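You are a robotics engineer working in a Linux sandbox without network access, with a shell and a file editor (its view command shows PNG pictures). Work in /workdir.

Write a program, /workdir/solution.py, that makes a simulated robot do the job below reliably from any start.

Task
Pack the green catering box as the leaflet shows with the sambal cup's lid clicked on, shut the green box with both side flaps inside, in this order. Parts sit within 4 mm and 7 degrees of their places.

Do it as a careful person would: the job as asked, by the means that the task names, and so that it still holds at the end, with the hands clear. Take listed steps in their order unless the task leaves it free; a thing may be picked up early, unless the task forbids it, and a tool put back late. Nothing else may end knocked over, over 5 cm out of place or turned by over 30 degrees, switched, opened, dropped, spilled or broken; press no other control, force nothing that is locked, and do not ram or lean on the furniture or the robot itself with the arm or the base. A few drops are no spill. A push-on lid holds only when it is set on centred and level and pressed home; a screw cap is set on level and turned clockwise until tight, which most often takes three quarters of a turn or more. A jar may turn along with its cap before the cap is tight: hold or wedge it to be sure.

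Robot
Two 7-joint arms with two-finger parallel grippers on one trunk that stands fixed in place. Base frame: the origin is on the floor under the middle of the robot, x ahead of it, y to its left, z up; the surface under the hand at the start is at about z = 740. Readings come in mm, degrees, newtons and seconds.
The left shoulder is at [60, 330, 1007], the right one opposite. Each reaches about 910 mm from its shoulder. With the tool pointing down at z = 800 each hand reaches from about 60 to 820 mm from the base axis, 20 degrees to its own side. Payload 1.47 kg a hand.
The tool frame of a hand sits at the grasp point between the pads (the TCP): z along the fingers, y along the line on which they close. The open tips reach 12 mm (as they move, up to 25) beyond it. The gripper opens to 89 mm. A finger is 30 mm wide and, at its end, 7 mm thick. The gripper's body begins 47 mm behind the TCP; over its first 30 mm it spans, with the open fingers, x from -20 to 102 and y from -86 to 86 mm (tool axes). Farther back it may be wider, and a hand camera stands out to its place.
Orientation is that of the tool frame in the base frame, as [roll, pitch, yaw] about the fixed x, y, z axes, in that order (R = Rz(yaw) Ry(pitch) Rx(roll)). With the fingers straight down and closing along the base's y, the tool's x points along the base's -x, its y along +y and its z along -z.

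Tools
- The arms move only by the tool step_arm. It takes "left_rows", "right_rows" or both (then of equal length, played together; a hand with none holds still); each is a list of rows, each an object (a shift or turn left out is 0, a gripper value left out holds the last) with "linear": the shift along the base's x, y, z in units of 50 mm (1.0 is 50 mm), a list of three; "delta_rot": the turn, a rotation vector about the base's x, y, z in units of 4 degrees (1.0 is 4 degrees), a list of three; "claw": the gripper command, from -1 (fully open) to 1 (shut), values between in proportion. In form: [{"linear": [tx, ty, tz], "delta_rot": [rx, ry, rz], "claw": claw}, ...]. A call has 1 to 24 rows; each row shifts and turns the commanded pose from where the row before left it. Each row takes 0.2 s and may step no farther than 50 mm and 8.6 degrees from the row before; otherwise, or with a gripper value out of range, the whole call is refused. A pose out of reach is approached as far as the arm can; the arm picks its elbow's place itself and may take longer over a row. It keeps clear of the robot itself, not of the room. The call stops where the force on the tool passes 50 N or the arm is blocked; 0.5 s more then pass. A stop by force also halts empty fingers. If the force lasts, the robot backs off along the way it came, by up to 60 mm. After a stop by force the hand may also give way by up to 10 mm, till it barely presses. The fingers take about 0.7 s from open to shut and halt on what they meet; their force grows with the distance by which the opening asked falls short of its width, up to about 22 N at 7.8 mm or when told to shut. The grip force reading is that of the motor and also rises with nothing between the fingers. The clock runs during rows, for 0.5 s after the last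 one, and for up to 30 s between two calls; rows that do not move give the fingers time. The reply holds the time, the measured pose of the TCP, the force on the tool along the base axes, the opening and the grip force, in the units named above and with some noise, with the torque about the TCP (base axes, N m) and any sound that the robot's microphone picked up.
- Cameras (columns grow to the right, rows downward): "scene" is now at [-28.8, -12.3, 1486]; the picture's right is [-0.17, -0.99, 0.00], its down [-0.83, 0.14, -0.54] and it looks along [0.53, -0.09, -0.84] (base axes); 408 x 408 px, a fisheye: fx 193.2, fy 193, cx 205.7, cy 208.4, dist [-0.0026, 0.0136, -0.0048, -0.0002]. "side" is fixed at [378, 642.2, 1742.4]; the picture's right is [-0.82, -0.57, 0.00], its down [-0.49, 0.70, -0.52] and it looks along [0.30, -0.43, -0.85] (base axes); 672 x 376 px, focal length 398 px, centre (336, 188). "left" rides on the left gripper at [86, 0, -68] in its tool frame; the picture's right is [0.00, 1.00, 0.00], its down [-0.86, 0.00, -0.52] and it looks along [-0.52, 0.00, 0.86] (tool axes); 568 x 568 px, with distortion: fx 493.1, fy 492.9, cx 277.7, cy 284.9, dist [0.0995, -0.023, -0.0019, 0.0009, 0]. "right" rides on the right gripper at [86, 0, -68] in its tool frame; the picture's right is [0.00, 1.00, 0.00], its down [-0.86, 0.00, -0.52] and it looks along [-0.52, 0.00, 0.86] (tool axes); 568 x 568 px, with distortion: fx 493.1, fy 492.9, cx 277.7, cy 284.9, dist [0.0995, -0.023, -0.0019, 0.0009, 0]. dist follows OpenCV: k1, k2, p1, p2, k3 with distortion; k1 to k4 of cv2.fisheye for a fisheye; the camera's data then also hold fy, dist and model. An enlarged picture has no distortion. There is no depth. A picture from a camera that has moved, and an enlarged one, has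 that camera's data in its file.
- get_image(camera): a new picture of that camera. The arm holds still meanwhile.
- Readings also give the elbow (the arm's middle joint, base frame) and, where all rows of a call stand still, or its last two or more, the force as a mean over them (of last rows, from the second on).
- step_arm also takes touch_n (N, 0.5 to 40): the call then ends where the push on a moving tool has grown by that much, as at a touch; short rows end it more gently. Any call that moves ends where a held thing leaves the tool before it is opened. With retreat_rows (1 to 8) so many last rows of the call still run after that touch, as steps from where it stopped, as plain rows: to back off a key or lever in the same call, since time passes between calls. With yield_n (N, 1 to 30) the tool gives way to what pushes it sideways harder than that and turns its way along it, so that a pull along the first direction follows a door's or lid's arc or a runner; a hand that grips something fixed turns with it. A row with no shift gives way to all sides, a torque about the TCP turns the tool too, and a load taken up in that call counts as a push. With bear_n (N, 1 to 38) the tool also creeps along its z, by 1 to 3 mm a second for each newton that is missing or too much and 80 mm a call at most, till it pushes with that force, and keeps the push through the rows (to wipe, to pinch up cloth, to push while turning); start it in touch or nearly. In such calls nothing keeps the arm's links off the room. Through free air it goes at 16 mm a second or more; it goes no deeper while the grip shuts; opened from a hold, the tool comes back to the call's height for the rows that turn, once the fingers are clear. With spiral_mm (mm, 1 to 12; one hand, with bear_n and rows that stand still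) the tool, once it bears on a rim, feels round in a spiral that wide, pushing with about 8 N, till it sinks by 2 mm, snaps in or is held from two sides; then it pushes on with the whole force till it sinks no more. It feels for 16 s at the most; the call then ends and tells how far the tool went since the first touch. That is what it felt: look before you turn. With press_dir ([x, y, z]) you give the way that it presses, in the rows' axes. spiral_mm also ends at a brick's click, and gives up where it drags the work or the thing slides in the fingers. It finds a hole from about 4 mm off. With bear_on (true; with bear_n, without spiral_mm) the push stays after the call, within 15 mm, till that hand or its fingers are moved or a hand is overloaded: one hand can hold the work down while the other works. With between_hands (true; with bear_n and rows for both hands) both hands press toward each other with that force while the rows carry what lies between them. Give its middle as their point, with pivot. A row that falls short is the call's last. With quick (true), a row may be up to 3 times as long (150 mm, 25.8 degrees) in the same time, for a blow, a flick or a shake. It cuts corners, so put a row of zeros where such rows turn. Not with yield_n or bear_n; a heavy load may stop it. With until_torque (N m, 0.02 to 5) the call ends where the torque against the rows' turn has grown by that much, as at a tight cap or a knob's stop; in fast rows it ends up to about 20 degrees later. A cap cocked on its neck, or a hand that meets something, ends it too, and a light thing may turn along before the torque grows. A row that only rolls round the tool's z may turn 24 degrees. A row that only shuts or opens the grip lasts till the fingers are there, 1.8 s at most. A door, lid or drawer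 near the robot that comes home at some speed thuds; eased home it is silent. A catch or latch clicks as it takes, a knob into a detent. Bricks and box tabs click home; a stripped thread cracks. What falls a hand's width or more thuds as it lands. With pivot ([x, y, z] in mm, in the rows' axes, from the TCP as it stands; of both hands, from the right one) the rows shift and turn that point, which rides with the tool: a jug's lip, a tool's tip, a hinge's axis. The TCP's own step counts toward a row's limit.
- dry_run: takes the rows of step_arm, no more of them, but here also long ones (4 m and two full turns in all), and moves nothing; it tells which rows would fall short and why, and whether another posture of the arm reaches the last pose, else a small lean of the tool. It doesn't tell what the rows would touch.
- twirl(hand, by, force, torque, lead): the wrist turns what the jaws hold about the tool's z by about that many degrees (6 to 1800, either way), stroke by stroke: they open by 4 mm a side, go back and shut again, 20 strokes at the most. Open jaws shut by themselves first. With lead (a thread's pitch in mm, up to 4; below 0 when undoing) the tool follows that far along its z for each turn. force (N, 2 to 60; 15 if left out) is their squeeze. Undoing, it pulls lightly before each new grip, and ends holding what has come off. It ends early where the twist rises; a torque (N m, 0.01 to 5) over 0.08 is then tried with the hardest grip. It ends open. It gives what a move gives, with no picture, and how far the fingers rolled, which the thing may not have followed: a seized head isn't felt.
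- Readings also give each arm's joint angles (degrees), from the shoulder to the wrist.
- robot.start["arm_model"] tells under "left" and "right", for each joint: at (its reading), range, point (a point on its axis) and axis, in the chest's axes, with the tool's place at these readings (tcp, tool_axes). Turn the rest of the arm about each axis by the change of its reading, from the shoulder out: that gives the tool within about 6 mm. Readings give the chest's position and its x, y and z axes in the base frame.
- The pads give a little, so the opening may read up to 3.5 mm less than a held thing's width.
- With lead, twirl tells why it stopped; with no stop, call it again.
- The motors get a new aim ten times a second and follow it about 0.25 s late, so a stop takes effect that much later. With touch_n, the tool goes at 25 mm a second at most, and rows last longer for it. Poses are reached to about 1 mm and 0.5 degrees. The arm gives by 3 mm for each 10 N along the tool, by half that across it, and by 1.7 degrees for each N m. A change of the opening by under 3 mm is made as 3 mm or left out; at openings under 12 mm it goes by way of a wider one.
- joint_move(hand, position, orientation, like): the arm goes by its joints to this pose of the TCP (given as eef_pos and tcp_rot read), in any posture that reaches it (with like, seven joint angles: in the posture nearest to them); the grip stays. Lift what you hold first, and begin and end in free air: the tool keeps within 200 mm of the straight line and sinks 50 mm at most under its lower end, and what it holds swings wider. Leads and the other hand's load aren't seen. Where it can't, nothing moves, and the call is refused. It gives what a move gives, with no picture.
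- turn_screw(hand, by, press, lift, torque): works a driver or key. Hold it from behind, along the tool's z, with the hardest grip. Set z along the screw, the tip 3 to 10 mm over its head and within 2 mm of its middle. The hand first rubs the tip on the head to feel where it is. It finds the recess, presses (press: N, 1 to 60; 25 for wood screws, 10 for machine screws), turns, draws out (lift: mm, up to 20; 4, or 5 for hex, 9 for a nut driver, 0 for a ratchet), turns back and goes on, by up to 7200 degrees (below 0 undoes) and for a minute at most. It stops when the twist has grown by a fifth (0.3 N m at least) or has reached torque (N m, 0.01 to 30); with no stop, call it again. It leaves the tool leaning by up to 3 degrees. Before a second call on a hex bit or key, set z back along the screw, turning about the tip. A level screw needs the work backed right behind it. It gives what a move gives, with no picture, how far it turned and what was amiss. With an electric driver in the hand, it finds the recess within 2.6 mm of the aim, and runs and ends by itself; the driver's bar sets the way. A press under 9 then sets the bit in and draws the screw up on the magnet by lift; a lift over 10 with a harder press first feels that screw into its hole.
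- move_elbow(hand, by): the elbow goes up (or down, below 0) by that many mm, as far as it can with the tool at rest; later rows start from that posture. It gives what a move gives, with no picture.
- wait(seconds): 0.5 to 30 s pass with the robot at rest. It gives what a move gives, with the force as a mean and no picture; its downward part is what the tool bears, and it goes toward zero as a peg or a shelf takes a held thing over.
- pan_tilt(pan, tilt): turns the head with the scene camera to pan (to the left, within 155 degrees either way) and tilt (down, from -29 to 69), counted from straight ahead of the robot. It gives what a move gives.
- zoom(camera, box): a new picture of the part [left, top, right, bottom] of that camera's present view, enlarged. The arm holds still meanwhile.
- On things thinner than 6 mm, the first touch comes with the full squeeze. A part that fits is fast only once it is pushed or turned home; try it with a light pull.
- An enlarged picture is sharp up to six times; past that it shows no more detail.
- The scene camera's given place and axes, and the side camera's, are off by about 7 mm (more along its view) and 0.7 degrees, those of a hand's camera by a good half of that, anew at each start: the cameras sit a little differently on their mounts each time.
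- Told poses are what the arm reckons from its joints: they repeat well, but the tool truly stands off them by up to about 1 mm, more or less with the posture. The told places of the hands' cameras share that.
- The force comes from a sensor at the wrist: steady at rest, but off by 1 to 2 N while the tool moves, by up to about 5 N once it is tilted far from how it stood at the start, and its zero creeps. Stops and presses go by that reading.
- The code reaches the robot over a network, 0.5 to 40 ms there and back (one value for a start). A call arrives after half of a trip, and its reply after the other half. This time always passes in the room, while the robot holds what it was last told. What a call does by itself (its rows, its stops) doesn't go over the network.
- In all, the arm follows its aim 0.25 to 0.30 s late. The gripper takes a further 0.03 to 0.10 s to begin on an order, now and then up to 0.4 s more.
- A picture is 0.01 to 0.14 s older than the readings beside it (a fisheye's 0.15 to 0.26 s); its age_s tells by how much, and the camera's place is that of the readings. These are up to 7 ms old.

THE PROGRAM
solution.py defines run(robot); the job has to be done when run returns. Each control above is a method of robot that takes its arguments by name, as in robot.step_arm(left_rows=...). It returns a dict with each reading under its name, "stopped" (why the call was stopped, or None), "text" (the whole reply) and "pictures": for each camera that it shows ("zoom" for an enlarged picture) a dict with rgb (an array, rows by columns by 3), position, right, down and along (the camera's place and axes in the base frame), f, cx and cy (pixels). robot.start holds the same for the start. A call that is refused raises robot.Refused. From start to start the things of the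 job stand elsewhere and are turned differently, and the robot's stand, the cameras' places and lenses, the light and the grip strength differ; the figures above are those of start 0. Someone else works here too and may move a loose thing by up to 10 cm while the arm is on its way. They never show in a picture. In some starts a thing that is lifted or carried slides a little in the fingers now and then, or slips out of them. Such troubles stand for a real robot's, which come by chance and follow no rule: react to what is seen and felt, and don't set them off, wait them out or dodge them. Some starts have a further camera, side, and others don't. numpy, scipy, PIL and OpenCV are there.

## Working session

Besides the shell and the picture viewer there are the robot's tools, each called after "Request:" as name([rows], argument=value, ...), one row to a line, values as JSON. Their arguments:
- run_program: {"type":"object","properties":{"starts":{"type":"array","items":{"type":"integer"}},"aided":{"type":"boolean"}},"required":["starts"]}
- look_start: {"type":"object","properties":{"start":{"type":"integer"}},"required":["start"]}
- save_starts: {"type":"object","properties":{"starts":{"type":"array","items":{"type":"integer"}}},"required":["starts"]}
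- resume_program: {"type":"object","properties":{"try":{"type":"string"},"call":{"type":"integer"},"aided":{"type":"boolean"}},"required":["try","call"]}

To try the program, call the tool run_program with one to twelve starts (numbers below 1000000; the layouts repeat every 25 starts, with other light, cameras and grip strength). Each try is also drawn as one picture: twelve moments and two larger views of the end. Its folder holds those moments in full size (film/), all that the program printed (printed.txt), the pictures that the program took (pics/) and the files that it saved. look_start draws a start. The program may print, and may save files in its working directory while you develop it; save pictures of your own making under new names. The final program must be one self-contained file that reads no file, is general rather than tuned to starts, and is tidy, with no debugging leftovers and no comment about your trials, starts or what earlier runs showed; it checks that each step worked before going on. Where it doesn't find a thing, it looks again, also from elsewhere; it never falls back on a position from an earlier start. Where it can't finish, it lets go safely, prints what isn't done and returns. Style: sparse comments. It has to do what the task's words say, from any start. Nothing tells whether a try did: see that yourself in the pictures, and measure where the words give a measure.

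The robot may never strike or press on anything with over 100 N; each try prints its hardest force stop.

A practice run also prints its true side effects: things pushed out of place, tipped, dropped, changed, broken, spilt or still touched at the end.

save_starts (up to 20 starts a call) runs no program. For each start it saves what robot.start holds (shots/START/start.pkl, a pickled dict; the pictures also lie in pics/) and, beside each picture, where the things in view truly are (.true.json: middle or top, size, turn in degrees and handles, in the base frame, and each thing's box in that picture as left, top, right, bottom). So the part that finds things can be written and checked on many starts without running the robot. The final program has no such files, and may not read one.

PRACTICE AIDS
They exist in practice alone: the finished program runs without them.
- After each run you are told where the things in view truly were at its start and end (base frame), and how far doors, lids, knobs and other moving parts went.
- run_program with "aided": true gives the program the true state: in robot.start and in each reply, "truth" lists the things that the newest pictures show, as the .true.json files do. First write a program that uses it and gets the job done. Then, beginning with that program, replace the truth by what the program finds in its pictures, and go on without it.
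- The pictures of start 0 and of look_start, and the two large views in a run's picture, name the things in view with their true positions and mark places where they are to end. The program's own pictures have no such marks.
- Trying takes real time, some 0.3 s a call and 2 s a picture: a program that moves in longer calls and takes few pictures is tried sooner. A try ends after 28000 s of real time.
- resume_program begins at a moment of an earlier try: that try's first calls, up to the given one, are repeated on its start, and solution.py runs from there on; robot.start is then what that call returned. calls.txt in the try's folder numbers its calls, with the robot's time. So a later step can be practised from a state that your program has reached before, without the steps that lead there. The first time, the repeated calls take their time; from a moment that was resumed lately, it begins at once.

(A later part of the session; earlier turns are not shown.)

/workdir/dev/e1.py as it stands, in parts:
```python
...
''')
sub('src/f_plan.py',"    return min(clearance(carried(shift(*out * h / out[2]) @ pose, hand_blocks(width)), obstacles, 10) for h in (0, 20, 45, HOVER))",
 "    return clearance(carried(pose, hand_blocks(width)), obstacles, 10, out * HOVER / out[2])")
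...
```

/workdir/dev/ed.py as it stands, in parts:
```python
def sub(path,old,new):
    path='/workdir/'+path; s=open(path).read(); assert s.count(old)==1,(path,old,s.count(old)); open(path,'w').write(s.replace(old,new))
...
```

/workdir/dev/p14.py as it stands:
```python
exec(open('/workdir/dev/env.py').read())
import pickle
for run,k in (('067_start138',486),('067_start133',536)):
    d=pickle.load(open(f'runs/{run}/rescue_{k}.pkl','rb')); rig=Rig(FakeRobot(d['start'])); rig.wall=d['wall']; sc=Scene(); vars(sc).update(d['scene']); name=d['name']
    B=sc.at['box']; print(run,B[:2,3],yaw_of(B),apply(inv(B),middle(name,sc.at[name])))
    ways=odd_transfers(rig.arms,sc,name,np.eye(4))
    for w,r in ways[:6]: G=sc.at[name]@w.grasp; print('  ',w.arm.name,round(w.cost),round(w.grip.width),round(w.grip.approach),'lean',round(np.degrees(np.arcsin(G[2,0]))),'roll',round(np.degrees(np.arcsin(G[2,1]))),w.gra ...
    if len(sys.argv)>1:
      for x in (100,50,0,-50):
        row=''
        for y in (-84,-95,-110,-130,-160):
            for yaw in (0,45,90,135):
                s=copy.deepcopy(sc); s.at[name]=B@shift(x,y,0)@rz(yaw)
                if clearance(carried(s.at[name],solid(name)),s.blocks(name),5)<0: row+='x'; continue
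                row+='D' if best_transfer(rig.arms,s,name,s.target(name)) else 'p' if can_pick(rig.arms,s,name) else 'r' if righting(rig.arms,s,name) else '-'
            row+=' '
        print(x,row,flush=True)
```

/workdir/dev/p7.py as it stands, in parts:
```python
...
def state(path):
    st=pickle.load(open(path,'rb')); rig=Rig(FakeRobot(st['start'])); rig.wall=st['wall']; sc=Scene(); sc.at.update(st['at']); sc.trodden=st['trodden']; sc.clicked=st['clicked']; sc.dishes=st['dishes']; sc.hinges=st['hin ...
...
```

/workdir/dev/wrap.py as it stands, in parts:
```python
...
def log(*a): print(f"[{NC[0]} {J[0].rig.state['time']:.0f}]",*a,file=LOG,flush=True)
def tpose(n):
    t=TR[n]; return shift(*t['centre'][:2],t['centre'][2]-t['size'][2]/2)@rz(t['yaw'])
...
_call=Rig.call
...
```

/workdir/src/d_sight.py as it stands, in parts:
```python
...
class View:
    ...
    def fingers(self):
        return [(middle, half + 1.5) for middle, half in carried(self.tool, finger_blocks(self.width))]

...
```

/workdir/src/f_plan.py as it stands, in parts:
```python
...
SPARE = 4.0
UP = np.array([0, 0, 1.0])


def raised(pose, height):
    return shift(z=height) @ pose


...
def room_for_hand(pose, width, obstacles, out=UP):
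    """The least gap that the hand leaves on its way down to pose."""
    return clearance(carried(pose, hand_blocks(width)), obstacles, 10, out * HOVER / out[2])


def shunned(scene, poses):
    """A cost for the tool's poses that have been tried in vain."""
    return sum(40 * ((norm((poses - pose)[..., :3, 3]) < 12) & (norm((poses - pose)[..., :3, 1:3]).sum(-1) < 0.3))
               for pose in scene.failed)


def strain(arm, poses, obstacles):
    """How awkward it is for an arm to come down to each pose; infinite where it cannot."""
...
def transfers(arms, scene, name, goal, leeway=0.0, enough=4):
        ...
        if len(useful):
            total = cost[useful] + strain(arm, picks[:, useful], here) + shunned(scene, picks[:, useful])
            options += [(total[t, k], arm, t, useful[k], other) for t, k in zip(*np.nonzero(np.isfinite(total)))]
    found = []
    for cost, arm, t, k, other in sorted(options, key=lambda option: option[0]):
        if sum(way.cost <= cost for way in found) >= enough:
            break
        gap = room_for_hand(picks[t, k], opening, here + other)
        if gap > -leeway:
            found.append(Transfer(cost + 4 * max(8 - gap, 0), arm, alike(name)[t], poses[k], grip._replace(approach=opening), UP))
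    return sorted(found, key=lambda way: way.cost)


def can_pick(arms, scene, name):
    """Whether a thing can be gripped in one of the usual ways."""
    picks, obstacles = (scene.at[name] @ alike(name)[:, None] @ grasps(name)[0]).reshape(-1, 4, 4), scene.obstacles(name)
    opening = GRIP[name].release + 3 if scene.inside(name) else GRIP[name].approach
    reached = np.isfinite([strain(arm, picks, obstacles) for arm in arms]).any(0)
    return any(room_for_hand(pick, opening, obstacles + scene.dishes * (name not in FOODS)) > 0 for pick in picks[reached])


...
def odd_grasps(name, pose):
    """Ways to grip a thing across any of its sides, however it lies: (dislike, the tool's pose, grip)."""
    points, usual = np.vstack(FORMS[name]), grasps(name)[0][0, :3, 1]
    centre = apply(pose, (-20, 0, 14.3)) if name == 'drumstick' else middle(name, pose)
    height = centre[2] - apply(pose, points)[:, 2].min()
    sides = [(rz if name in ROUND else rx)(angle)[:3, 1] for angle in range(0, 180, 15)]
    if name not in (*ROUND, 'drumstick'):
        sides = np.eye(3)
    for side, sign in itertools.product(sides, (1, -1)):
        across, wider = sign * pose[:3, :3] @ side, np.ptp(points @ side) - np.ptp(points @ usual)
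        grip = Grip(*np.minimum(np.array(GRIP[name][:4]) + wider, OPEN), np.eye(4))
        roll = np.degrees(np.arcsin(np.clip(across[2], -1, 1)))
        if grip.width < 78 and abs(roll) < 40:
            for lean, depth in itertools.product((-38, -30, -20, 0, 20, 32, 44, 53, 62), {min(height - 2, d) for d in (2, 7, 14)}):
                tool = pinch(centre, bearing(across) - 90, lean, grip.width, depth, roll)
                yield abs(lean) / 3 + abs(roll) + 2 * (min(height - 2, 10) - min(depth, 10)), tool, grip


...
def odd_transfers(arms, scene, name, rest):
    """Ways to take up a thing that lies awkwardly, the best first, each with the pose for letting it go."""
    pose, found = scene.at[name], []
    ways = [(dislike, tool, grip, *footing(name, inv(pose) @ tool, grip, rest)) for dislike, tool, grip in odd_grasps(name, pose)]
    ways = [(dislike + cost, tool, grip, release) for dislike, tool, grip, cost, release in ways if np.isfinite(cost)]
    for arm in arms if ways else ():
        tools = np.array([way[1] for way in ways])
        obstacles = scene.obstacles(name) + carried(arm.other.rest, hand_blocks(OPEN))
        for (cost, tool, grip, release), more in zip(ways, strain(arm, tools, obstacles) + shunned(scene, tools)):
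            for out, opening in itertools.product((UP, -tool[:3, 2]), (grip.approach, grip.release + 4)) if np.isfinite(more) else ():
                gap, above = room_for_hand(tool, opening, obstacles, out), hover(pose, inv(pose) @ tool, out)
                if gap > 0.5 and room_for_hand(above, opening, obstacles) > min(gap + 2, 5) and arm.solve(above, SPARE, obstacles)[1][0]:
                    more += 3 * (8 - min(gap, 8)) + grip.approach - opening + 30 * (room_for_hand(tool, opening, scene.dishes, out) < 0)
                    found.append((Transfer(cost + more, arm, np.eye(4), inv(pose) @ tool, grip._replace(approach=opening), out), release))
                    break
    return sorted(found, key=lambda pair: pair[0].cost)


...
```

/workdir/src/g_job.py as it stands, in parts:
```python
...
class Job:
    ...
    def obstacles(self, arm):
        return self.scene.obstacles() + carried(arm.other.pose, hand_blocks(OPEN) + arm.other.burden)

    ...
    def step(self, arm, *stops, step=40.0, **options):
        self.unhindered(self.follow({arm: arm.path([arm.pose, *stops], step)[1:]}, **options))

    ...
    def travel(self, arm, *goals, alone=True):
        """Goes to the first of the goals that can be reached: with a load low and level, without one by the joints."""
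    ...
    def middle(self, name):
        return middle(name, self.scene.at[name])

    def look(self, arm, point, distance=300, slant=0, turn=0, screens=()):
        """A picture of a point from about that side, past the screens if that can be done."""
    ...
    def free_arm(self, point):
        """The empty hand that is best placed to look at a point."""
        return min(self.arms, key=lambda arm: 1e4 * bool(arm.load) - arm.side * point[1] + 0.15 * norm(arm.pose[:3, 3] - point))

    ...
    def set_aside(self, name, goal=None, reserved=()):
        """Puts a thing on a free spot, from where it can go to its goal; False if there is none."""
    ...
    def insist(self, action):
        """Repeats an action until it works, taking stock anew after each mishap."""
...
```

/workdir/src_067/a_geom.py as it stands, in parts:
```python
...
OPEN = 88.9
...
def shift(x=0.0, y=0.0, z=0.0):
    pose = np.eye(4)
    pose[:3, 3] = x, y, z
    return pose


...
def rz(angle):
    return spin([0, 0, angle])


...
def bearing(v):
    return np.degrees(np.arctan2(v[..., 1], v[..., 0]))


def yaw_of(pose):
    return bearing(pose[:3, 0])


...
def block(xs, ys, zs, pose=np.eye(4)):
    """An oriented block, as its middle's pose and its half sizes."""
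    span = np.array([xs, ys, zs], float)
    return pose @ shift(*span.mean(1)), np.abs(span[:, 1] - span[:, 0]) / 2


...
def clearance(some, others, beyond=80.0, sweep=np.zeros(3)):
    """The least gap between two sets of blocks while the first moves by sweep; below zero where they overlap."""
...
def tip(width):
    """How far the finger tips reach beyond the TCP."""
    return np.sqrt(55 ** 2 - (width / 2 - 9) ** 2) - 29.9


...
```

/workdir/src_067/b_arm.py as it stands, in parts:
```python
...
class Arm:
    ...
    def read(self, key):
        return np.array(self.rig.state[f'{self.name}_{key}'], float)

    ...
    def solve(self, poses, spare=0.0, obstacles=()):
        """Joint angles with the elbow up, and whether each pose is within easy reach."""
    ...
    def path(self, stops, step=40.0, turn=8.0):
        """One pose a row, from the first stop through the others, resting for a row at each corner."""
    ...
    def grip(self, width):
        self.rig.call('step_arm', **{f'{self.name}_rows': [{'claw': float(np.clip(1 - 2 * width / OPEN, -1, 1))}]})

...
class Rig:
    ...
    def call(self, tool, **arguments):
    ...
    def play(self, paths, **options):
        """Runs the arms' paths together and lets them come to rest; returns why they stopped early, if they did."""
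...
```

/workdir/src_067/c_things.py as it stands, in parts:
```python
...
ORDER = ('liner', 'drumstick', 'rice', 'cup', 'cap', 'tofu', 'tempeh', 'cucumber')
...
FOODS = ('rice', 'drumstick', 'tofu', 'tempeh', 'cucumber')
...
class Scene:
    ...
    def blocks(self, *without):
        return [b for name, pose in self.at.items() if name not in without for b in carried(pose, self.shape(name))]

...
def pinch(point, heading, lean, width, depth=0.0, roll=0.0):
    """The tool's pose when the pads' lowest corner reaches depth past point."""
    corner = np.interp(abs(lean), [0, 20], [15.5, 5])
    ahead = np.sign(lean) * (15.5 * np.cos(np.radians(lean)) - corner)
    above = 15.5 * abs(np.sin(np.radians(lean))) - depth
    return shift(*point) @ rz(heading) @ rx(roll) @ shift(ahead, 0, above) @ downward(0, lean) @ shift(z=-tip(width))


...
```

```bash
cd /workdir; cat > /tmp/e.py <<'EOF'
exec(open('dev/ed.py').read())
sub('src/f_plan.py','''def shunned(scene, poses):''','''def straddles(scene, pose, width):
    """Whether a wall of the box would come between the fingers."""
    between = block((-15, 15), (-width / 2, width / 2), (tip(width) - 40, tip(width)), pose)
    return clearance([between], scene.blocks(*ORDER), 1) < 0


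def shunned(scene, poses):''')
sub('src/f_plan.py',"""        if gap > -leeway:
            found""","""        if gap > -leeway and (name == 'box' or not straddles(scene, picks[t, k], opening)):
            found""")
sub('src/f_plan.py',"""    return any(room_for_hand(pick, opening, obstacles + scene.dishes * (name not in FOODS)) > 0 for pick in picks[reached])
""","""    return any(room_for_hand(pick, opening, obstacles + scene.dishes * (name not in FOODS)) > 0 and not straddles(scene, pick, opening)
               for pick in picks[reached])
""")
sub('src/f_plan.py',"""                if gap > 0.5 and room_for_hand(above, opening, obstacles) > min(gap + 2, 5) and arm.solve(above, SPARE, obstacles)[1][0]:
""","""                if (gap > 0.5 and not straddles(scene, tool, opening) and room_for_hand(above, opening, obstacles) > min(gap + 2, 5)
                        and arm.solve(above, SPARE, obstacles)[1][0]):
""")
sub('src/f_plan.py',"""            for lean, depth in itertools.product((-38, -30, -20, 0, 20, 32, 44, 53, 62), {min(height - 2, d) for d in (2, 7, 14)}):
                tool = pinch(centre, bearing(across) - 90, lean, grip.width, depth, roll)
                yield abs(lean) / 3 + abs(roll) + 2 * (min(height - 2, 10) - min(depth, 10)), tool, grip
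""","""            for (lean, aside), depth in itertools.product(ODD_STANCES, {min(height - 2, d) for d in (2, 4, 7, 14)}):
                tool = pinch(centre, bearing(across) - 90, lean, grip.width, depth, roll) @ shift(aside)
                yield abs(lean) / 3 + abs(aside) / 2 + abs(roll) + 2 * (min(height - 2, 10) - min(depth, 10)), tool, grip
""")
sub('src/f_plan.py',"""UP = np.array([0, 0, 1.0])
""","""UP = np.array([0, 0, 1.0])
ODD_STANCES = [(lean, 0) for lean in (-38, -30, -20, 0, 20, 32, 44, 53, 62)] + [(0, -7), (0, 7)]
""")
EOF
python3 /tmp/e.py; export OMP_NUM_THREADS=1 OPENBLAS_NUM_THREADS=1; timeout 500 python3 dev/p14.py
cat > dev/x11.py <<'EOF'
# ---- dev only: grip cycles on the tofu, lengthwise grips on the cucumber
WALL[0]=700
def claw(w): return float(np.clip(1-2*w/OPEN,-1,1))
def go(job,arm,w):
    t=job.rig.state['time']; r=_call(job.rig,'step_arm',**{f'{arm.name}_rows':[{'claw':claw(w)}]})
    return f"{arm.width:.1f}/{arm.read('finger_force'):.1f}({r['time']-t:.1f})"+('!' if r['stopped'] else '')
def close_on(job,arm,name,grip):
    out=[]; dice=np.random.default_rng(int(abs(START['left_eef_pos'][0]*10))); home=arm.pose; k0=dice.integers(4); events=0
    for i in range(36):
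        p='ABDE'[(i+k0)%4]
        if i:
            go(job,arm,44); job.step(arm,home@shift(0,dice.uniform(-1.5,1.5),0)@rz(dice.uniform(-2,2)))
        a=go(job,arm,{'A':25.8,'D':25.8,'B':27.6,'E':26.5}[p]); _call(job.rig,'wait',seconds=0.5); _time.sleep(dice.uniform(0,0.1))
        b=go(job,arm,arm.width-{'A':2,'D':1.6,'B':4.2,'E':3.1}[p])
        out.append(p+':'+a+'>'+b); events+='!' in b
        if events>=3: break
    log('CYCLES',*out); go(job,arm,44); job.step(arm,raised(home,90))
    raise KeyError
def lengthwise(job):
    name='cucumber'; sc=job.scene
    if not job.set_aside(name): return
    for lean,aside,depth,short in ((0,7,3,3.2),(0,0,3,3.2),(0,7,3,6),(20,0,4,3.2),(44,0,7,3.2),(44,0,7,6),(44,0,10,3.2),(0,0,10,3.2)):
        arm=job.free_arm(job.middle(name)); job.rig.call('get_image',camera='scene'); v=job.look(arm,job.middle(name),250); P=tpose(name); sc.at[name]=P
        c=np.array(TR[name]['centre'],float); ok=[]
        for h in (90,-90):
            tool=pinch(c,yaw_of(P)+h,lean,54,depth)@shift(aside)
            s=strain(arm,tool[None],sc.obstacles(name))[0]
            if np.isfinite(s) and room_for_hand(tool,73,sc.obstacles(name))>0: ok.append((s,h,tool))
        if not ok: log('LONG',lean,aside,depth,short,'no way'); continue
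        tool=min(ok,key=lambda o:o[0])[2]; arm.grip(73); job.travel(arm,raised(tool,70)); job.step(arm,tool,step=15)
        a=go(job,arm,54.7-short); job.rig.play({arm:arm.path([arm.pose,raised(tool,25),raised(tool,25)@shift(0,30,0),raised(tool,25)],20)}); b=f"{arm.width}/{arm.read('finger_force')}"
        job.rig.play({arm:arm.path([arm.pose,raised(tool,1)],15)},touch_n=4); arm.grip(73); job.step(arm,raised(tool,80))
        log('LONG',lean,aside,depth,short,a,b,'tilt',TR[name]['tilt'])
def _run(robot):
    job=Job(robot); job.insist(job.survey); real=Job.close_on
    Job.close_on=close_on
    try: job.set_aside('tofu')
    except (KeyError,Trouble) as e: log('END',repr(e))
    Job.close_on=real; job.lost=[]
    if START['left_eef_pos'][1]*10%2<1: lengthwise(job)
    TR.clear()
EOF
./dev.sh dev/x11.py
```

```text
067_start138 [434.1  34.6] -74.82639470545138 [ 87.2 -35.5  42.2]
067_start133 [465.9 -71.6] -89.7483233759397 [ 30.2 -54.7  41.8]
   right 37 54 73 lean 0 roll 5 [ 0.  -6.9 32.6]
   right 39 54 73 lean 0 roll 5 [ 0.  -6.9 30.6]
   left 47 54 73 lean 0 roll 5 [ 0.  -6.9 32.6]
   left 49 54 73 lean 0 roll 5 [ 0.  -6.9 30.6]
   right 51 54 73 lean 0 roll -5 [ 0.  -6.9 32.6]
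   right 53 54 73 lean 0 roll -5 [ 0.  -6.9 30.6]
```

Request:
run_program(starts=[131,122,111,109,64,130,60,114], aided=true)

```text
start 131: the program ran to its end; ended at 105 s after 82 calls; force stops 0; side effects: none; picture: runs/068_start131/film.png
truly, at the start (base frame, mm): green catering box middle [519.0, -57.0, 769.0], turned 148.0 degrees; divided liner middle [445.0, 223.0, 753.0], turned 88.0 degrees; paper rice parcel middle [723.0, 285.0, 764.0], turned -113.0 degrees; baby cucumber middle [673.0, -334.0, 756.0], turned -16.0 degrees; fried drumstick middle [681.0, 184.0, 760.0], turned -105.0 degrees; sambal cup middle [523.0, -250.0, 755.0], turned -126.0 degrees; fried tofu middle [666.0, -398.0, 758.0], turned -101.0 degrees; fried tempeh middle [660.0, -461.0, 760.0], turned -92.0 degrees; sambal cup lid middle [710.0, -141.0, 745.0], turned 2.0 degrees; lid side flap middle [578.0, -194.0, 856.0], turned to -0.0 degrees (shut 101.0, open 0.0); box lid middle [473.0, -130.0, 865.0], turned to -8.1 degrees (shut 97.0, open 0.0); lid side flap middle [370.0, -63.0, 856.0], turned to -0.0 degrees (shut 101.0, open 0.0); shallow steel dish middle [666.0, -398.0, 746.0], turned -96.0 degrees; shallow steel dish middle [698.0, 225.0, 746.0], turned -113.0 degrees
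truly, at the end (base frame, mm): green catering box middle [519.0, -57.0, 769.0], turned 148.0 degrees; divided liner middle [445.0, 223.0, 753.0], turned 88.0 degrees; paper rice parcel middle [723.0, 285.0, 764.0], turned -113.0 degrees; baby cucumber middle [673.0, -334.0, 756.0], turned -16.0 degrees; fried drumstick middle [681.0, 184.0, 760.0], turned -105.0 degrees; sambal cup middle [523.0, -250.0, 755.0], turned -126.0 degrees; fried tofu middle [666.0, -399.0, 758.0], turned -100.0 degrees; fried tempeh middle [660.0, -461.0, 760.0], turned -92.0 degrees; sambal cup lid middle [710.0, -141.0, 745.0], turned 2.0 degrees; shallow steel dish middle [666.0, -398.0, 746.0], turned -96.0 degrees; lid side flap middle [578.0, -194.0, 856.0], turned to -0.0 degrees (shut 101.0, open 0.0); sweet soy bottle middle [921.0, -500.0, 829.0], turned -90.0 degrees; box lid middle [473.0, -130.0, 865.0], turned to -8.1 degrees (shut 97.0, open 0.0); lid side flap middle [370.0, -63.0, 856.0], turned to -0.0 degrees (shut 101.0, open 0.0)
truly, parts that move: lid side flap turns from 101 (shut) to 0 (open) degrees: -0 at the start, -0 to -0 on the way, -0 at the end; box lid turns from 97 (shut) to 0 (open) degrees: -8.1 at the start, -8.1 to -8.1 on the way, -8.1 at the end; lid side flap turns from 101 (shut) to 0 (open) degrees: -0 at the start, -0 to -0 on the way, -0 at the end; lid side flap turns from 101 (shut) to 0 (open) degrees: -0 at the start, -0 to -0 on the way, -0 at the end
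t=105 cpu=17

start 122: the program ran to its end; ended at 400 s after 325 calls; force stops 0; side effects: none; picture: runs/068_start122/film.png
truly, at the start (base frame, mm): green catering box middle [551.0, -87.0, 769.0], turned 23.0 degrees; divided liner middle [512.0, 119.0, 753.0], turned -20.0 degrees; paper rice parcel middle [722.0, 272.0, 764.0], turned -85.0 degrees; baby cucumber middle [742.0, -296.0, 756.0], turned 14.0 degrees; fried drumstick middle [732.0, 163.0, 760.0], turned -77.0 degrees; sambal cup middle [434.0, -311.0, 755.0], turned -46.0 degrees; fried tofu middle [769.0, -355.0, 758.0], turned -71.0 degrees; fried tempeh middle [795.0, -412.0, 760.0], turned -62.0 degrees; sambal cup lid middle [599.0, -251.0, 745.0], turned -68.0 degrees; box lid middle [518.0, -7.0, 865.0], turned to -8.1 degrees (shut 97.0, open 0.0); lid side flap middle [405.0, -57.0, 856.0], turned to -0.0 degrees (shut 101.0, open 0.0); lid side flap middle [632.0, 38.0, 856.0], turned to -0.0 degrees (shut 101.0, open 0.0); shallow steel dish middle [728.0, 207.0, 746.0], turned -85.0 degrees
truly, at the end (base frame, mm): green catering box middle [551.0, -87.0, 769.0], turned 23.0 degrees; divided liner middle [512.0, 119.0, 753.0], turned -20.0 degrees; paper rice parcel middle [722.0, 272.0, 764.0], turned -85.0 degrees; baby cucumber middle [602.0, -423.0, 752.0], turned -2.0 degrees; fried drumstick middle [732.0, 163.0, 760.0], turned -77.0 degrees; sambal cup middle [434.0, -311.0, 755.0], turned -46.0 degrees; fried tofu middle [771.0, -355.0, 758.0], turned -70.0 degrees; fried tempeh middle [795.0, -412.0, 760.0], turned -62.0 degrees; sambal cup lid middle [599.0, -251.0, 745.0], turned -68.0 degrees; shallow steel dish middle [769.0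, -355.0, 746.0], turned -66.0 degrees; sweet soy bottle middle [921.0, -500.0, 829.0], turned -90.0 degrees; lid side flap middle [405.0, -57.0, 856.0], turned to -0.0 degrees (shut 101.0, open 0.0); box lid middle [518.0, -7.0, 865.0], turned to -8.1 degrees (shut 97.0, open 0.0)
truly, parts that move: box lid turns from 97 (shut) to 0 (open) degrees: -8.1 at the start, -8.1 to -8.1 on the way, -8.1 at the end; lid side flap turns from 101 (shut) to 0 (open) degrees: -0 at the start, -0 to -0 on the way, -0 at the end; lid side flap turns from 101 (shut) to 0 (open) degrees: -0 at the start, -0 to -0 on the way, -0 at the end; lid side flap turns from 101 (shut) to 0 (open) degrees: -0 at the start, -0 to -0 on the way, -0 at the end
t=400 cpu=21

start 111: the program ran to its end; ended at 103 s after 76 calls; force stops 0; side effects: none; picture: runs/068_start111/film.png
truly, at the start (base frame, mm): green catering box middle [560.0, 6.0, 769.0], turned -16.0 degrees; divided liner middle [484.0, 232.0, 753.0], turned -105.0 degrees; paper rice parcel middle [735.0, 320.0, 764.0], turned -81.0 degrees; baby cucumber middle [769.0, -221.0, 756.0], turned -5.0 degrees; fried drumstick middle [752.0, 212.0, 760.0], turned -73.0 degrees; sambal cup middle [452.0, -209.0, 755.0], turned 15.0 degrees; fried tofu middle [775.0, -285.0, 758.0], turned -90.0 degrees; fried tempeh middle [780.0, -348.0, 760.0], turned -81.0 degrees; sambal cup lid middle [774.0, -18.0, 745.0], turned -177.0 degrees; lid side flap middle [465.0, 122.0, 856.0], turned to -0.0 degrees (shut 101.0, open 0.0); box lid middle [584.0, 89.0, 865.0], turned to -8.1 degrees (shut 97.0, open 0.0); lid side flap middle [701.0, 53.0, 856.0], turned to -0.0 degrees (shut 101.0, open 0.0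)
truly, at the end (base frame, mm): green catering box middle [560.0, 6.0, 769.0], turned -16.0 degrees; divided liner middle [484.0, 232.0, 753.0], turned -105.0 degrees; paper rice parcel middle [735.0, 320.0, 764.0], turned -81.0 degrees; baby cucumber middle [769.0, -221.0, 756.0], turned -5.0 degrees; fried drumstick middle [752.0, 212.0, 760.0], turned -73.0 degrees; sambal cup middle [452.0, -209.0, 755.0], turned 15.0 degrees; fried tofu middle [777.0, -286.0, 758.0], turned -88.0 degrees; fried tempeh middle [780.0, -348.0, 760.0], turned -81.0 degrees; sambal cup lid middle [774.0, -18.0, 745.0], turned -177.0 degrees; shallow steel dish middle [775.0, -285.0, 746.0], turned -85.0 degrees; sweet soy bottle middle [971.0, -400.0, 829.0], turned -90.0 degrees; lid side flap middle [701.0, 53.0, 856.0], turned to -0.0 degrees (shut 101.0, open 0.0); lid side flap middle [465.0, 122.0, 856.0], turned to -0.0 degrees (shut 101.0, open 0.0); box lid middle [584.0, 89.0, 865.0], turned to -8.1 degrees (shut 97.0, open 0.0)
truly, parts that move: lid side flap turns from 101 (shut) to 0 (open) degrees: -0 at the start, -0 to -0 on the way, -0 at the end; box lid turns from 97 (shut) to 0 (open) degrees: -8.1 at the start, -8.1 to -8.1 on the way, -8.1 at the end; lid side flap turns from 101 (shut) to 0 (open) degrees: -0 at the start, -0 to -0 on the way, -0 at the end; lid side flap turns from 101 (shut) to 0 (open) degrees: -0 at the start, -0 to -0 on the way, -0 at the end
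t=103 cpu=18

start 109: the program ran to its end; ended at 399 s after 327 calls; force stops 0; side effects: none; picture: runs/068_start109/film.png
truly, at the start (base frame, mm): green catering box middle [513.0, -25.0, 769.0], turned 26.0 degrees; divided liner middle [457.0, 224.0, 753.0], turned -152.0 degrees; paper rice parcel middle [727.0, 370.0, 764.0], turned -88.0 degrees; baby cucumber middle [654.0, -207.0, 756.0], turned -13.0 degrees; fried drumstick middle [731.0, 260.0, 760.0], turned -80.0 degrees; sambal cup middle [769.0, -41.0, 755.0], turned 76.0 degrees; fried tofu middle [651.0, -272.0, 758.0], turned -98.0 degrees; fried tempeh middle [648.0, -335.0, 760.0], turned -89.0 degrees; sambal cup lid middle [471.0, -265.0, 745.0], turned 83.0 degrees; box lid middle [475.0, 53.0, 865.0], turned to -8.1 degrees (shut 97.0, open 0.0); lid side flap middle [587.0, 104.0, 856.0], turned to -0.0 degrees (shut 101.0, open 0.0); lid side flap middle [366.0, -2.0, 856.0], turned to -0.0 degrees (shut 101.0, open 0.0); shallow steel dish middle [651.0, -272.0, 746.0], turned -93.0 degrees; shallow steel dish middle [729.0, 305.0, 746.0], turned -88.0 degrees
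truly, at the end (base frame, mm): green catering box middle [513.0, -25.0, 769.0], turned 26.0 degrees; divided liner middle [457.0, 224.0, 753.0], turned -152.0 degrees; paper rice parcel middle [727.0, 370.0, 764.0], turned -88.0 degrees; baby cucumber middle [480.0, -362.0, 752.0], turned -33.0 degrees; fried drumstick middle [731.0, 260.0, 760.0], turned -80.0 degrees; sambal cup middle [769.0, -41.0, 755.0], turned 76.0 degrees; fried tofu middle [651.0, -270.0, 758.0], turned -98.0 degrees; fried tempeh middle [648.0, -335.0, 760.0], turned -89.0 degrees; sambal cup lid middle [471.0, -265.0, 745.0], turned 83.0 degrees; shallow steel dish middle [651.0, -272.0, 746.0], turned -93.0 degrees; lid side flap middle [366.0, -2.0, 856.0], turned to -0.0 degrees (shut 101.0, open 0.0); box lid middle [475.0, 53.0, 865.0], turned to -8.1 degrees (shut 97.0, open 0.0); lid side flap middle [587.0, 104.0, 856.0], turned to -0.0 degrees (shut 101.0, open 0.0)
truly, parts that move: box lid turns from 97 (shut) to 0 (open) degrees: -8.1 at the start, -8.1 to -8.1 on the way, -8.1 at the end; lid side flap turns from 101 (shut) to 0 (open) degrees: -0 at the start, -0 to -0 on the way, -0 at the end; lid side flap turns from 101 (shut) to 0 (open) degrees: -0 at the start, -0 to -0 on the way, -0 at the end; lid side flap turns from 101 (shut) to 0 (open) degrees: -0 at the start, -0 to -0 on the way, -0 at the end
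t=399 cpu=21

start 64: the program ran to its end; ended at 240 s after 208 calls; force stops 0; side effects: none; picture: runs/068_start64/film.png
truly, at the start (base frame, mm): green catering box middle [585.0, -90.0, 769.0], turned 122.0 degrees; divided liner middle [439.0, 261.0, 753.0], turned -87.0 degrees; paper rice parcel middle [707.0, 258.0, 764.0], turned -92.0 degrees; baby cucumber middle [870.0, -221.0, 756.0], turned -42.0 degrees; fried drumstick middle [703.0, 148.0, 760.0], turned -84.0 degrees; sambal cup middle [606.0, -360.0, 755.0], turned 69.0 degrees; fried tofu middle [835.0, -276.0, 758.0], turned -127.0 degrees; fried tempeh middle [802.0, -330.0, 760.0], turned -118.0 degrees; sambal cup lid middle [431.0, -312.0, 745.0], turned 150.0 degrees; lid side flap middle [449.0, -30.0, 856.0], turned to -0.0 degrees (shut 101.0, open 0.0); box lid middle [512.0, -136.0, 865.0], turned to -8.1 degrees (shut 97.0, open 0.0); lid side flap middle [578.0, -239.0, 856.0], turned to -0.0 degrees (shut 101.0, open 0.0); shallow steel dish middle [705.0, 193.0, 746.0], turned -92.0 degrees
truly, at the end (base frame, mm): green catering box middle [585.0, -90.0, 769.0], turned 122.0 degrees; divided liner middle [439.0, 261.0, 753.0], turned -87.0 degrees; paper rice parcel middle [707.0, 258.0, 764.0], turned -92.0 degrees; baby cucumber middle [870.0, -221.0, 756.0], turned -42.0 degrees; fried drumstick middle [703.0, 148.0, 760.0], turned -84.0 degrees; sambal cup middle [606.0, -360.0, 755.0], turned 69.0 degrees; fried tofu middle [838.0, -279.0, 758.0], turned -126.0 degrees; fried tempeh middle [802.0, -330.0, 760.0], turned -118.0 degrees; sambal cup lid middle [431.0, -312.0, 745.0], turned 150.0 degrees; shallow steel dish middle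 [835.0, -276.0, 746.0], turned -122.0 degrees; lid side flap middle [578.0, -239.0, 856.0], turned to -0.0 degrees (shut 101.0, open 0.0); box lid middle [512.0, -136.0, 865.0], turned to -8.1 degrees (shut 97.0, open 0.0)
truly, parts that move: lid side flap turns from 101 (shut) to 0 (open) degrees: -0 at the start, -0 to -0 on the way, -0 at the end; box lid turns from 97 (shut) to 0 (open) degrees: -8.1 at the start, -8.1 to -8.1 on the way, -8.1 at the end; lid side flap turns from 101 (shut) to 0 (open) degrees: -0 at the start, -0 to -0 on the way, -0 at the end; lid side flap turns from 101 (shut) to 0 (open) degrees: -0 at the start, -0 to -0 on the way, -0 at the end
t=240 cpu=18

start 130: the program ran to its end; ended at 244 s after 209 calls; force stops 0; side effects: none; picture: runs/068_start130/film.png
truly, at the start (base frame, mm): green catering box middle [720.0, 20.0, 769.0], turned 70.0 degrees; divided liner middle [444.0, 131.0, 753.0], turned -143.0 degrees; paper rice parcel middle [728.0, 373.0, 764.0], turned -89.0 degrees; baby cucumber middle [706.0, -190.0, 756.0], turned -10.0 degrees; fried drumstick middle [731.0, 263.0, 760.0], turned -81.0 degrees; sambal cup middle [645.0, -468.0, 755.0], turned -64.0 degrees; fried tofu middle [706.0, -255.0, 758.0], turned -95.0 degrees; fried tempeh middle [706.0, -318.0, 760.0], turned -86.0 degrees; sambal cup lid middle [470.0, -226.0, 745.0], turned -62.0 degrees; box lid middle [639.0, 49.0, 865.0], turned to -8.1 degrees (shut 97.0, open 0.0); lid side flap middle [682.0, 164.0, 856.0], turned to -0.0 degrees (shut 101.0, open 0.0); lid side flap middle [599.0, -67.0, 856.0], turned to -0.0 degrees (shut 101.0, open 0.0); shallow steel dish middle [730.0, 308.0, 746.0], turned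 -89.0 degrees
truly, at the end (base frame, mm): green catering box middle [720.0, 20.0, 769.0], turned 70.0 degrees; divided liner middle [444.0, 131.0, 753.0], turned -143.0 degrees; paper rice parcel middle [728.0, 373.0, 764.0], turned -89.0 degrees; baby cucumber middle [706.0, -190.0, 756.0], turned -10.0 degrees; fried drumstick middle [731.0, 263.0, 760.0], turned -81.0 degrees; sambal cup middle [645.0, -468.0, 755.0], turned -64.0 degrees; fried tofu middle [705.0, -255.0, 758.0], turned -93.0 degrees; fried tempeh middle [706.0, -318.0, 760.0], turned -86.0 degrees; sambal cup lid middle [470.0, -226.0, 745.0], turned -62.0 degrees; shallow steel dish middle [706.0, -255.0, 746.0], turned -90.0 degrees; lid side flap middle [599.0, -67.0, 856.0], turned to -0.0 degrees (shut 101.0, open 0.0); sweet soy bottle middle [921.0, -400.0, 829.0], turned -90.0 degrees; box lid middle [639.0, 49.0, 865.0], turned to -8.1 degrees (shut 97.0, open 0.0); lid side flap middle [682.0, 164.0, 856.0], turned to -0.0 degrees (shut 101.0, open 0.0)
truly, parts that move: box lid turns from 97 (shut) to 0 (open) degrees: -8.1 at the start, -8.1 to -8.1 on the way, -8.1 at the end; lid side flap turns from 101 (shut) to 0 (open) degrees: -0 at the start, -0 to -0 on the way, -0 at the end; lid side flap turns from 101 (shut) to 0 (open) degrees: -0 at the start, -0 to -0 on the way, -0 at the end
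t=244 cpu=19

start 60: the program ran to its end; ended at 383 s after 332 calls; force stops 0; side effects: none; picture: runs/068_start60/film.png
truly, at the start (base frame, mm): green catering box middle [661.0, -78.0, 769.0], turned 95.0 degrees; divided liner middle [422.0, -104.0, 753.0], turned 33.0 degrees; paper rice parcel middle [618.0, 313.0, 764.0], turned -62.0 degrees; baby cucumber middle [694.0, -317.0, 756.0], turned 9.0 degrees; fried drumstick middle [669.0, 216.0, 760.0], turned -54.0 degrees; sambal cup middle [500.0, -404.0, 755.0], turned -94.0 degrees; fried tofu middle [715.0, -379.0, 758.0], turned -76.0 degrees; fried tempeh middle [735.0, -438.0, 760.0], turned -67.0 degrees; sambal cup lid middle [522.0, -243.0, 745.0], turned -11.0 degrees; lid side flap middle [567.0, 37.0, 856.0], turned to -0.0 degrees (shut 101.0, open 0.0); box lid middle [575.0, -85.0, 865.0], turned to -8.1 degrees (shut 97.0, open 0.0); shallow steel dish middle [648.0, 256.0, 746.0], turned -62.0 degrees; lid side flap middle [588.0, -207.0, 856.0], turned to -0.0 degrees (shut 101.0, open 0.0)
truly, at the end (base frame, mm): green catering box middle [661.0, -78.0, 769.0], turned 95.0 degrees; divided liner middle [422.0, -104.0, 753.0], turned 33.0 degrees; paper rice parcel middle [618.0, 313.0, 764.0], turned -62.0 degrees; baby cucumber middle [422.0, -291.0, 752.0], turned -20.0 degrees; fried drumstick middle [669.0, 216.0, 760.0], turned -54.0 degrees; sambal cup middle [500.0, -404.0, 755.0], turned -94.0 degrees; fried tofu middle [714.0, -378.0, 758.0], turned -76.0 degrees; fried tempeh middle [735.0, -438.0, 760.0], turned -67.0 degrees; sambal cup lid middle [522.0, -243.0, 745.0], turned -11.0 degrees; lid side flap middle [588.0, -207.0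, 856.0], turned to -0.0 degrees (shut 101.0, open 0.0); box lid middle [575.0, -85.0, 865.0], turned to -8.1 degrees (shut 97.0, open 0.0); shallow steel dish middle [715.0, -379.0, 746.0], turned -71.0 degrees; lid side flap middle [567.0, 37.0, 856.0], turned to -0.0 degrees (shut 101.0, open 0.0)
truly, parts that move: lid side flap turns from 101 (shut) to 0 (open) degrees: -0 at the start, -0 to -0 on the way, -0 at the end; box lid turns from 97 (shut) to 0 (open) degrees: -8.1 at the start, -8.1 to -8.1 on the way, -8.1 at the end; lid side flap turns from 101 (shut) to 0 (open) degrees: -0 at the start, -0 to -0 on the way, -0 at the end; lid side flap turns from 101 (shut) to 0 (open) degrees: -0 at the start, -0 to -0 on the way, -0 at the end
t=383 cpu=21

start 114: the program ran to its end; ended at 237 s after 206 calls; force stops 0; side effects: none; picture: runs/068_start114/film.png
truly, at the start (base frame, mm): green catering box middle [585.0, -90.0, 769.0], turned 122.0 degrees; divided liner middle [439.0, 261.0, 753.0], turned -87.0 degrees; paper rice parcel middle [707.0, 258.0, 764.0], turned -92.0 degrees; baby cucumber middle [870.0, -221.0, 756.0], turned -42.0 degrees; fried drumstick middle [703.0, 148.0, 760.0], turned -84.0 degrees; sambal cup middle [606.0, -360.0, 755.0], turned 69.0 degrees; fried tofu middle [835.0, -276.0, 758.0], turned -127.0 degrees; fried tempeh middle [802.0, -330.0, 760.0], turned -118.0 degrees; sambal cup lid middle [431.0, -312.0, 745.0], turned 150.0 degrees; lid side flap middle [449.0, -30.0, 856.0], turned to -0.0 degrees (shut 101.0, open 0.0); box lid middle [512.0, -136.0, 865.0], turned to -8.1 degrees (shut 97.0, open 0.0); lid side flap middle [578.0, -239.0, 856.0], turned to -0.0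 degrees (shut 101.0, open 0.0); shallow steel dish middle [705.0, 193.0, 746.0], turned -92.0 degrees
truly, at the end (base frame, mm): green catering box middle [585.0, -90.0, 769.0], turned 122.0 degrees; divided liner middle [439.0, 261.0, 753.0], turned -87.0 degrees; paper rice parcel middle [707.0, 258.0, 764.0], turned -92.0 degrees; baby cucumber middle [870.0, -221.0, 756.0], turned -42.0 degrees; fried drumstick middle [703.0, 148.0, 760.0], turned -84.0 degrees; sambal cup middle [606.0, -360.0, 755.0], turned 69.0 degrees; fried tofu middle [837.0, -278.0, 758.0], turned -126.0 degrees; fried tempeh middle [802.0, -330.0, 760.0], turned -118.0 degrees; sambal cup lid middle [431.0, -312.0, 745.0], turned 150.0 degrees; shallow steel dish middle [835.0, -276.0, 746.0], turned -122.0 degrees; lid side flap middle [578.0, -239.0, 856.0], turned to -0.0 degrees (shut 101.0, open 0.0); box lid middle [512.0, -136.0, 865.0], turned to -8.1 degrees (shut 97.0, open 0.0)
truly, parts that move: lid side flap turns from 101 (shut) to 0 (open) degrees: -0 at the start, -0 to -0 on the way, -0 at the end; box lid turns from 97 (shut) to 0 (open) degrees: -8.1 at the start, -8.1 to -8.1 on the way, -8.1 at the end; lid side flap turns from 101 (shut) to 0 (open) degrees: -0 at the start, -0 to -0 on the way, -0 at the end; lid side flap turns from 101 (shut) to 0 (open) degrees: -0 at the start, -0 to -0 on the way, -0 at the end
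t=237 cpu=18
```

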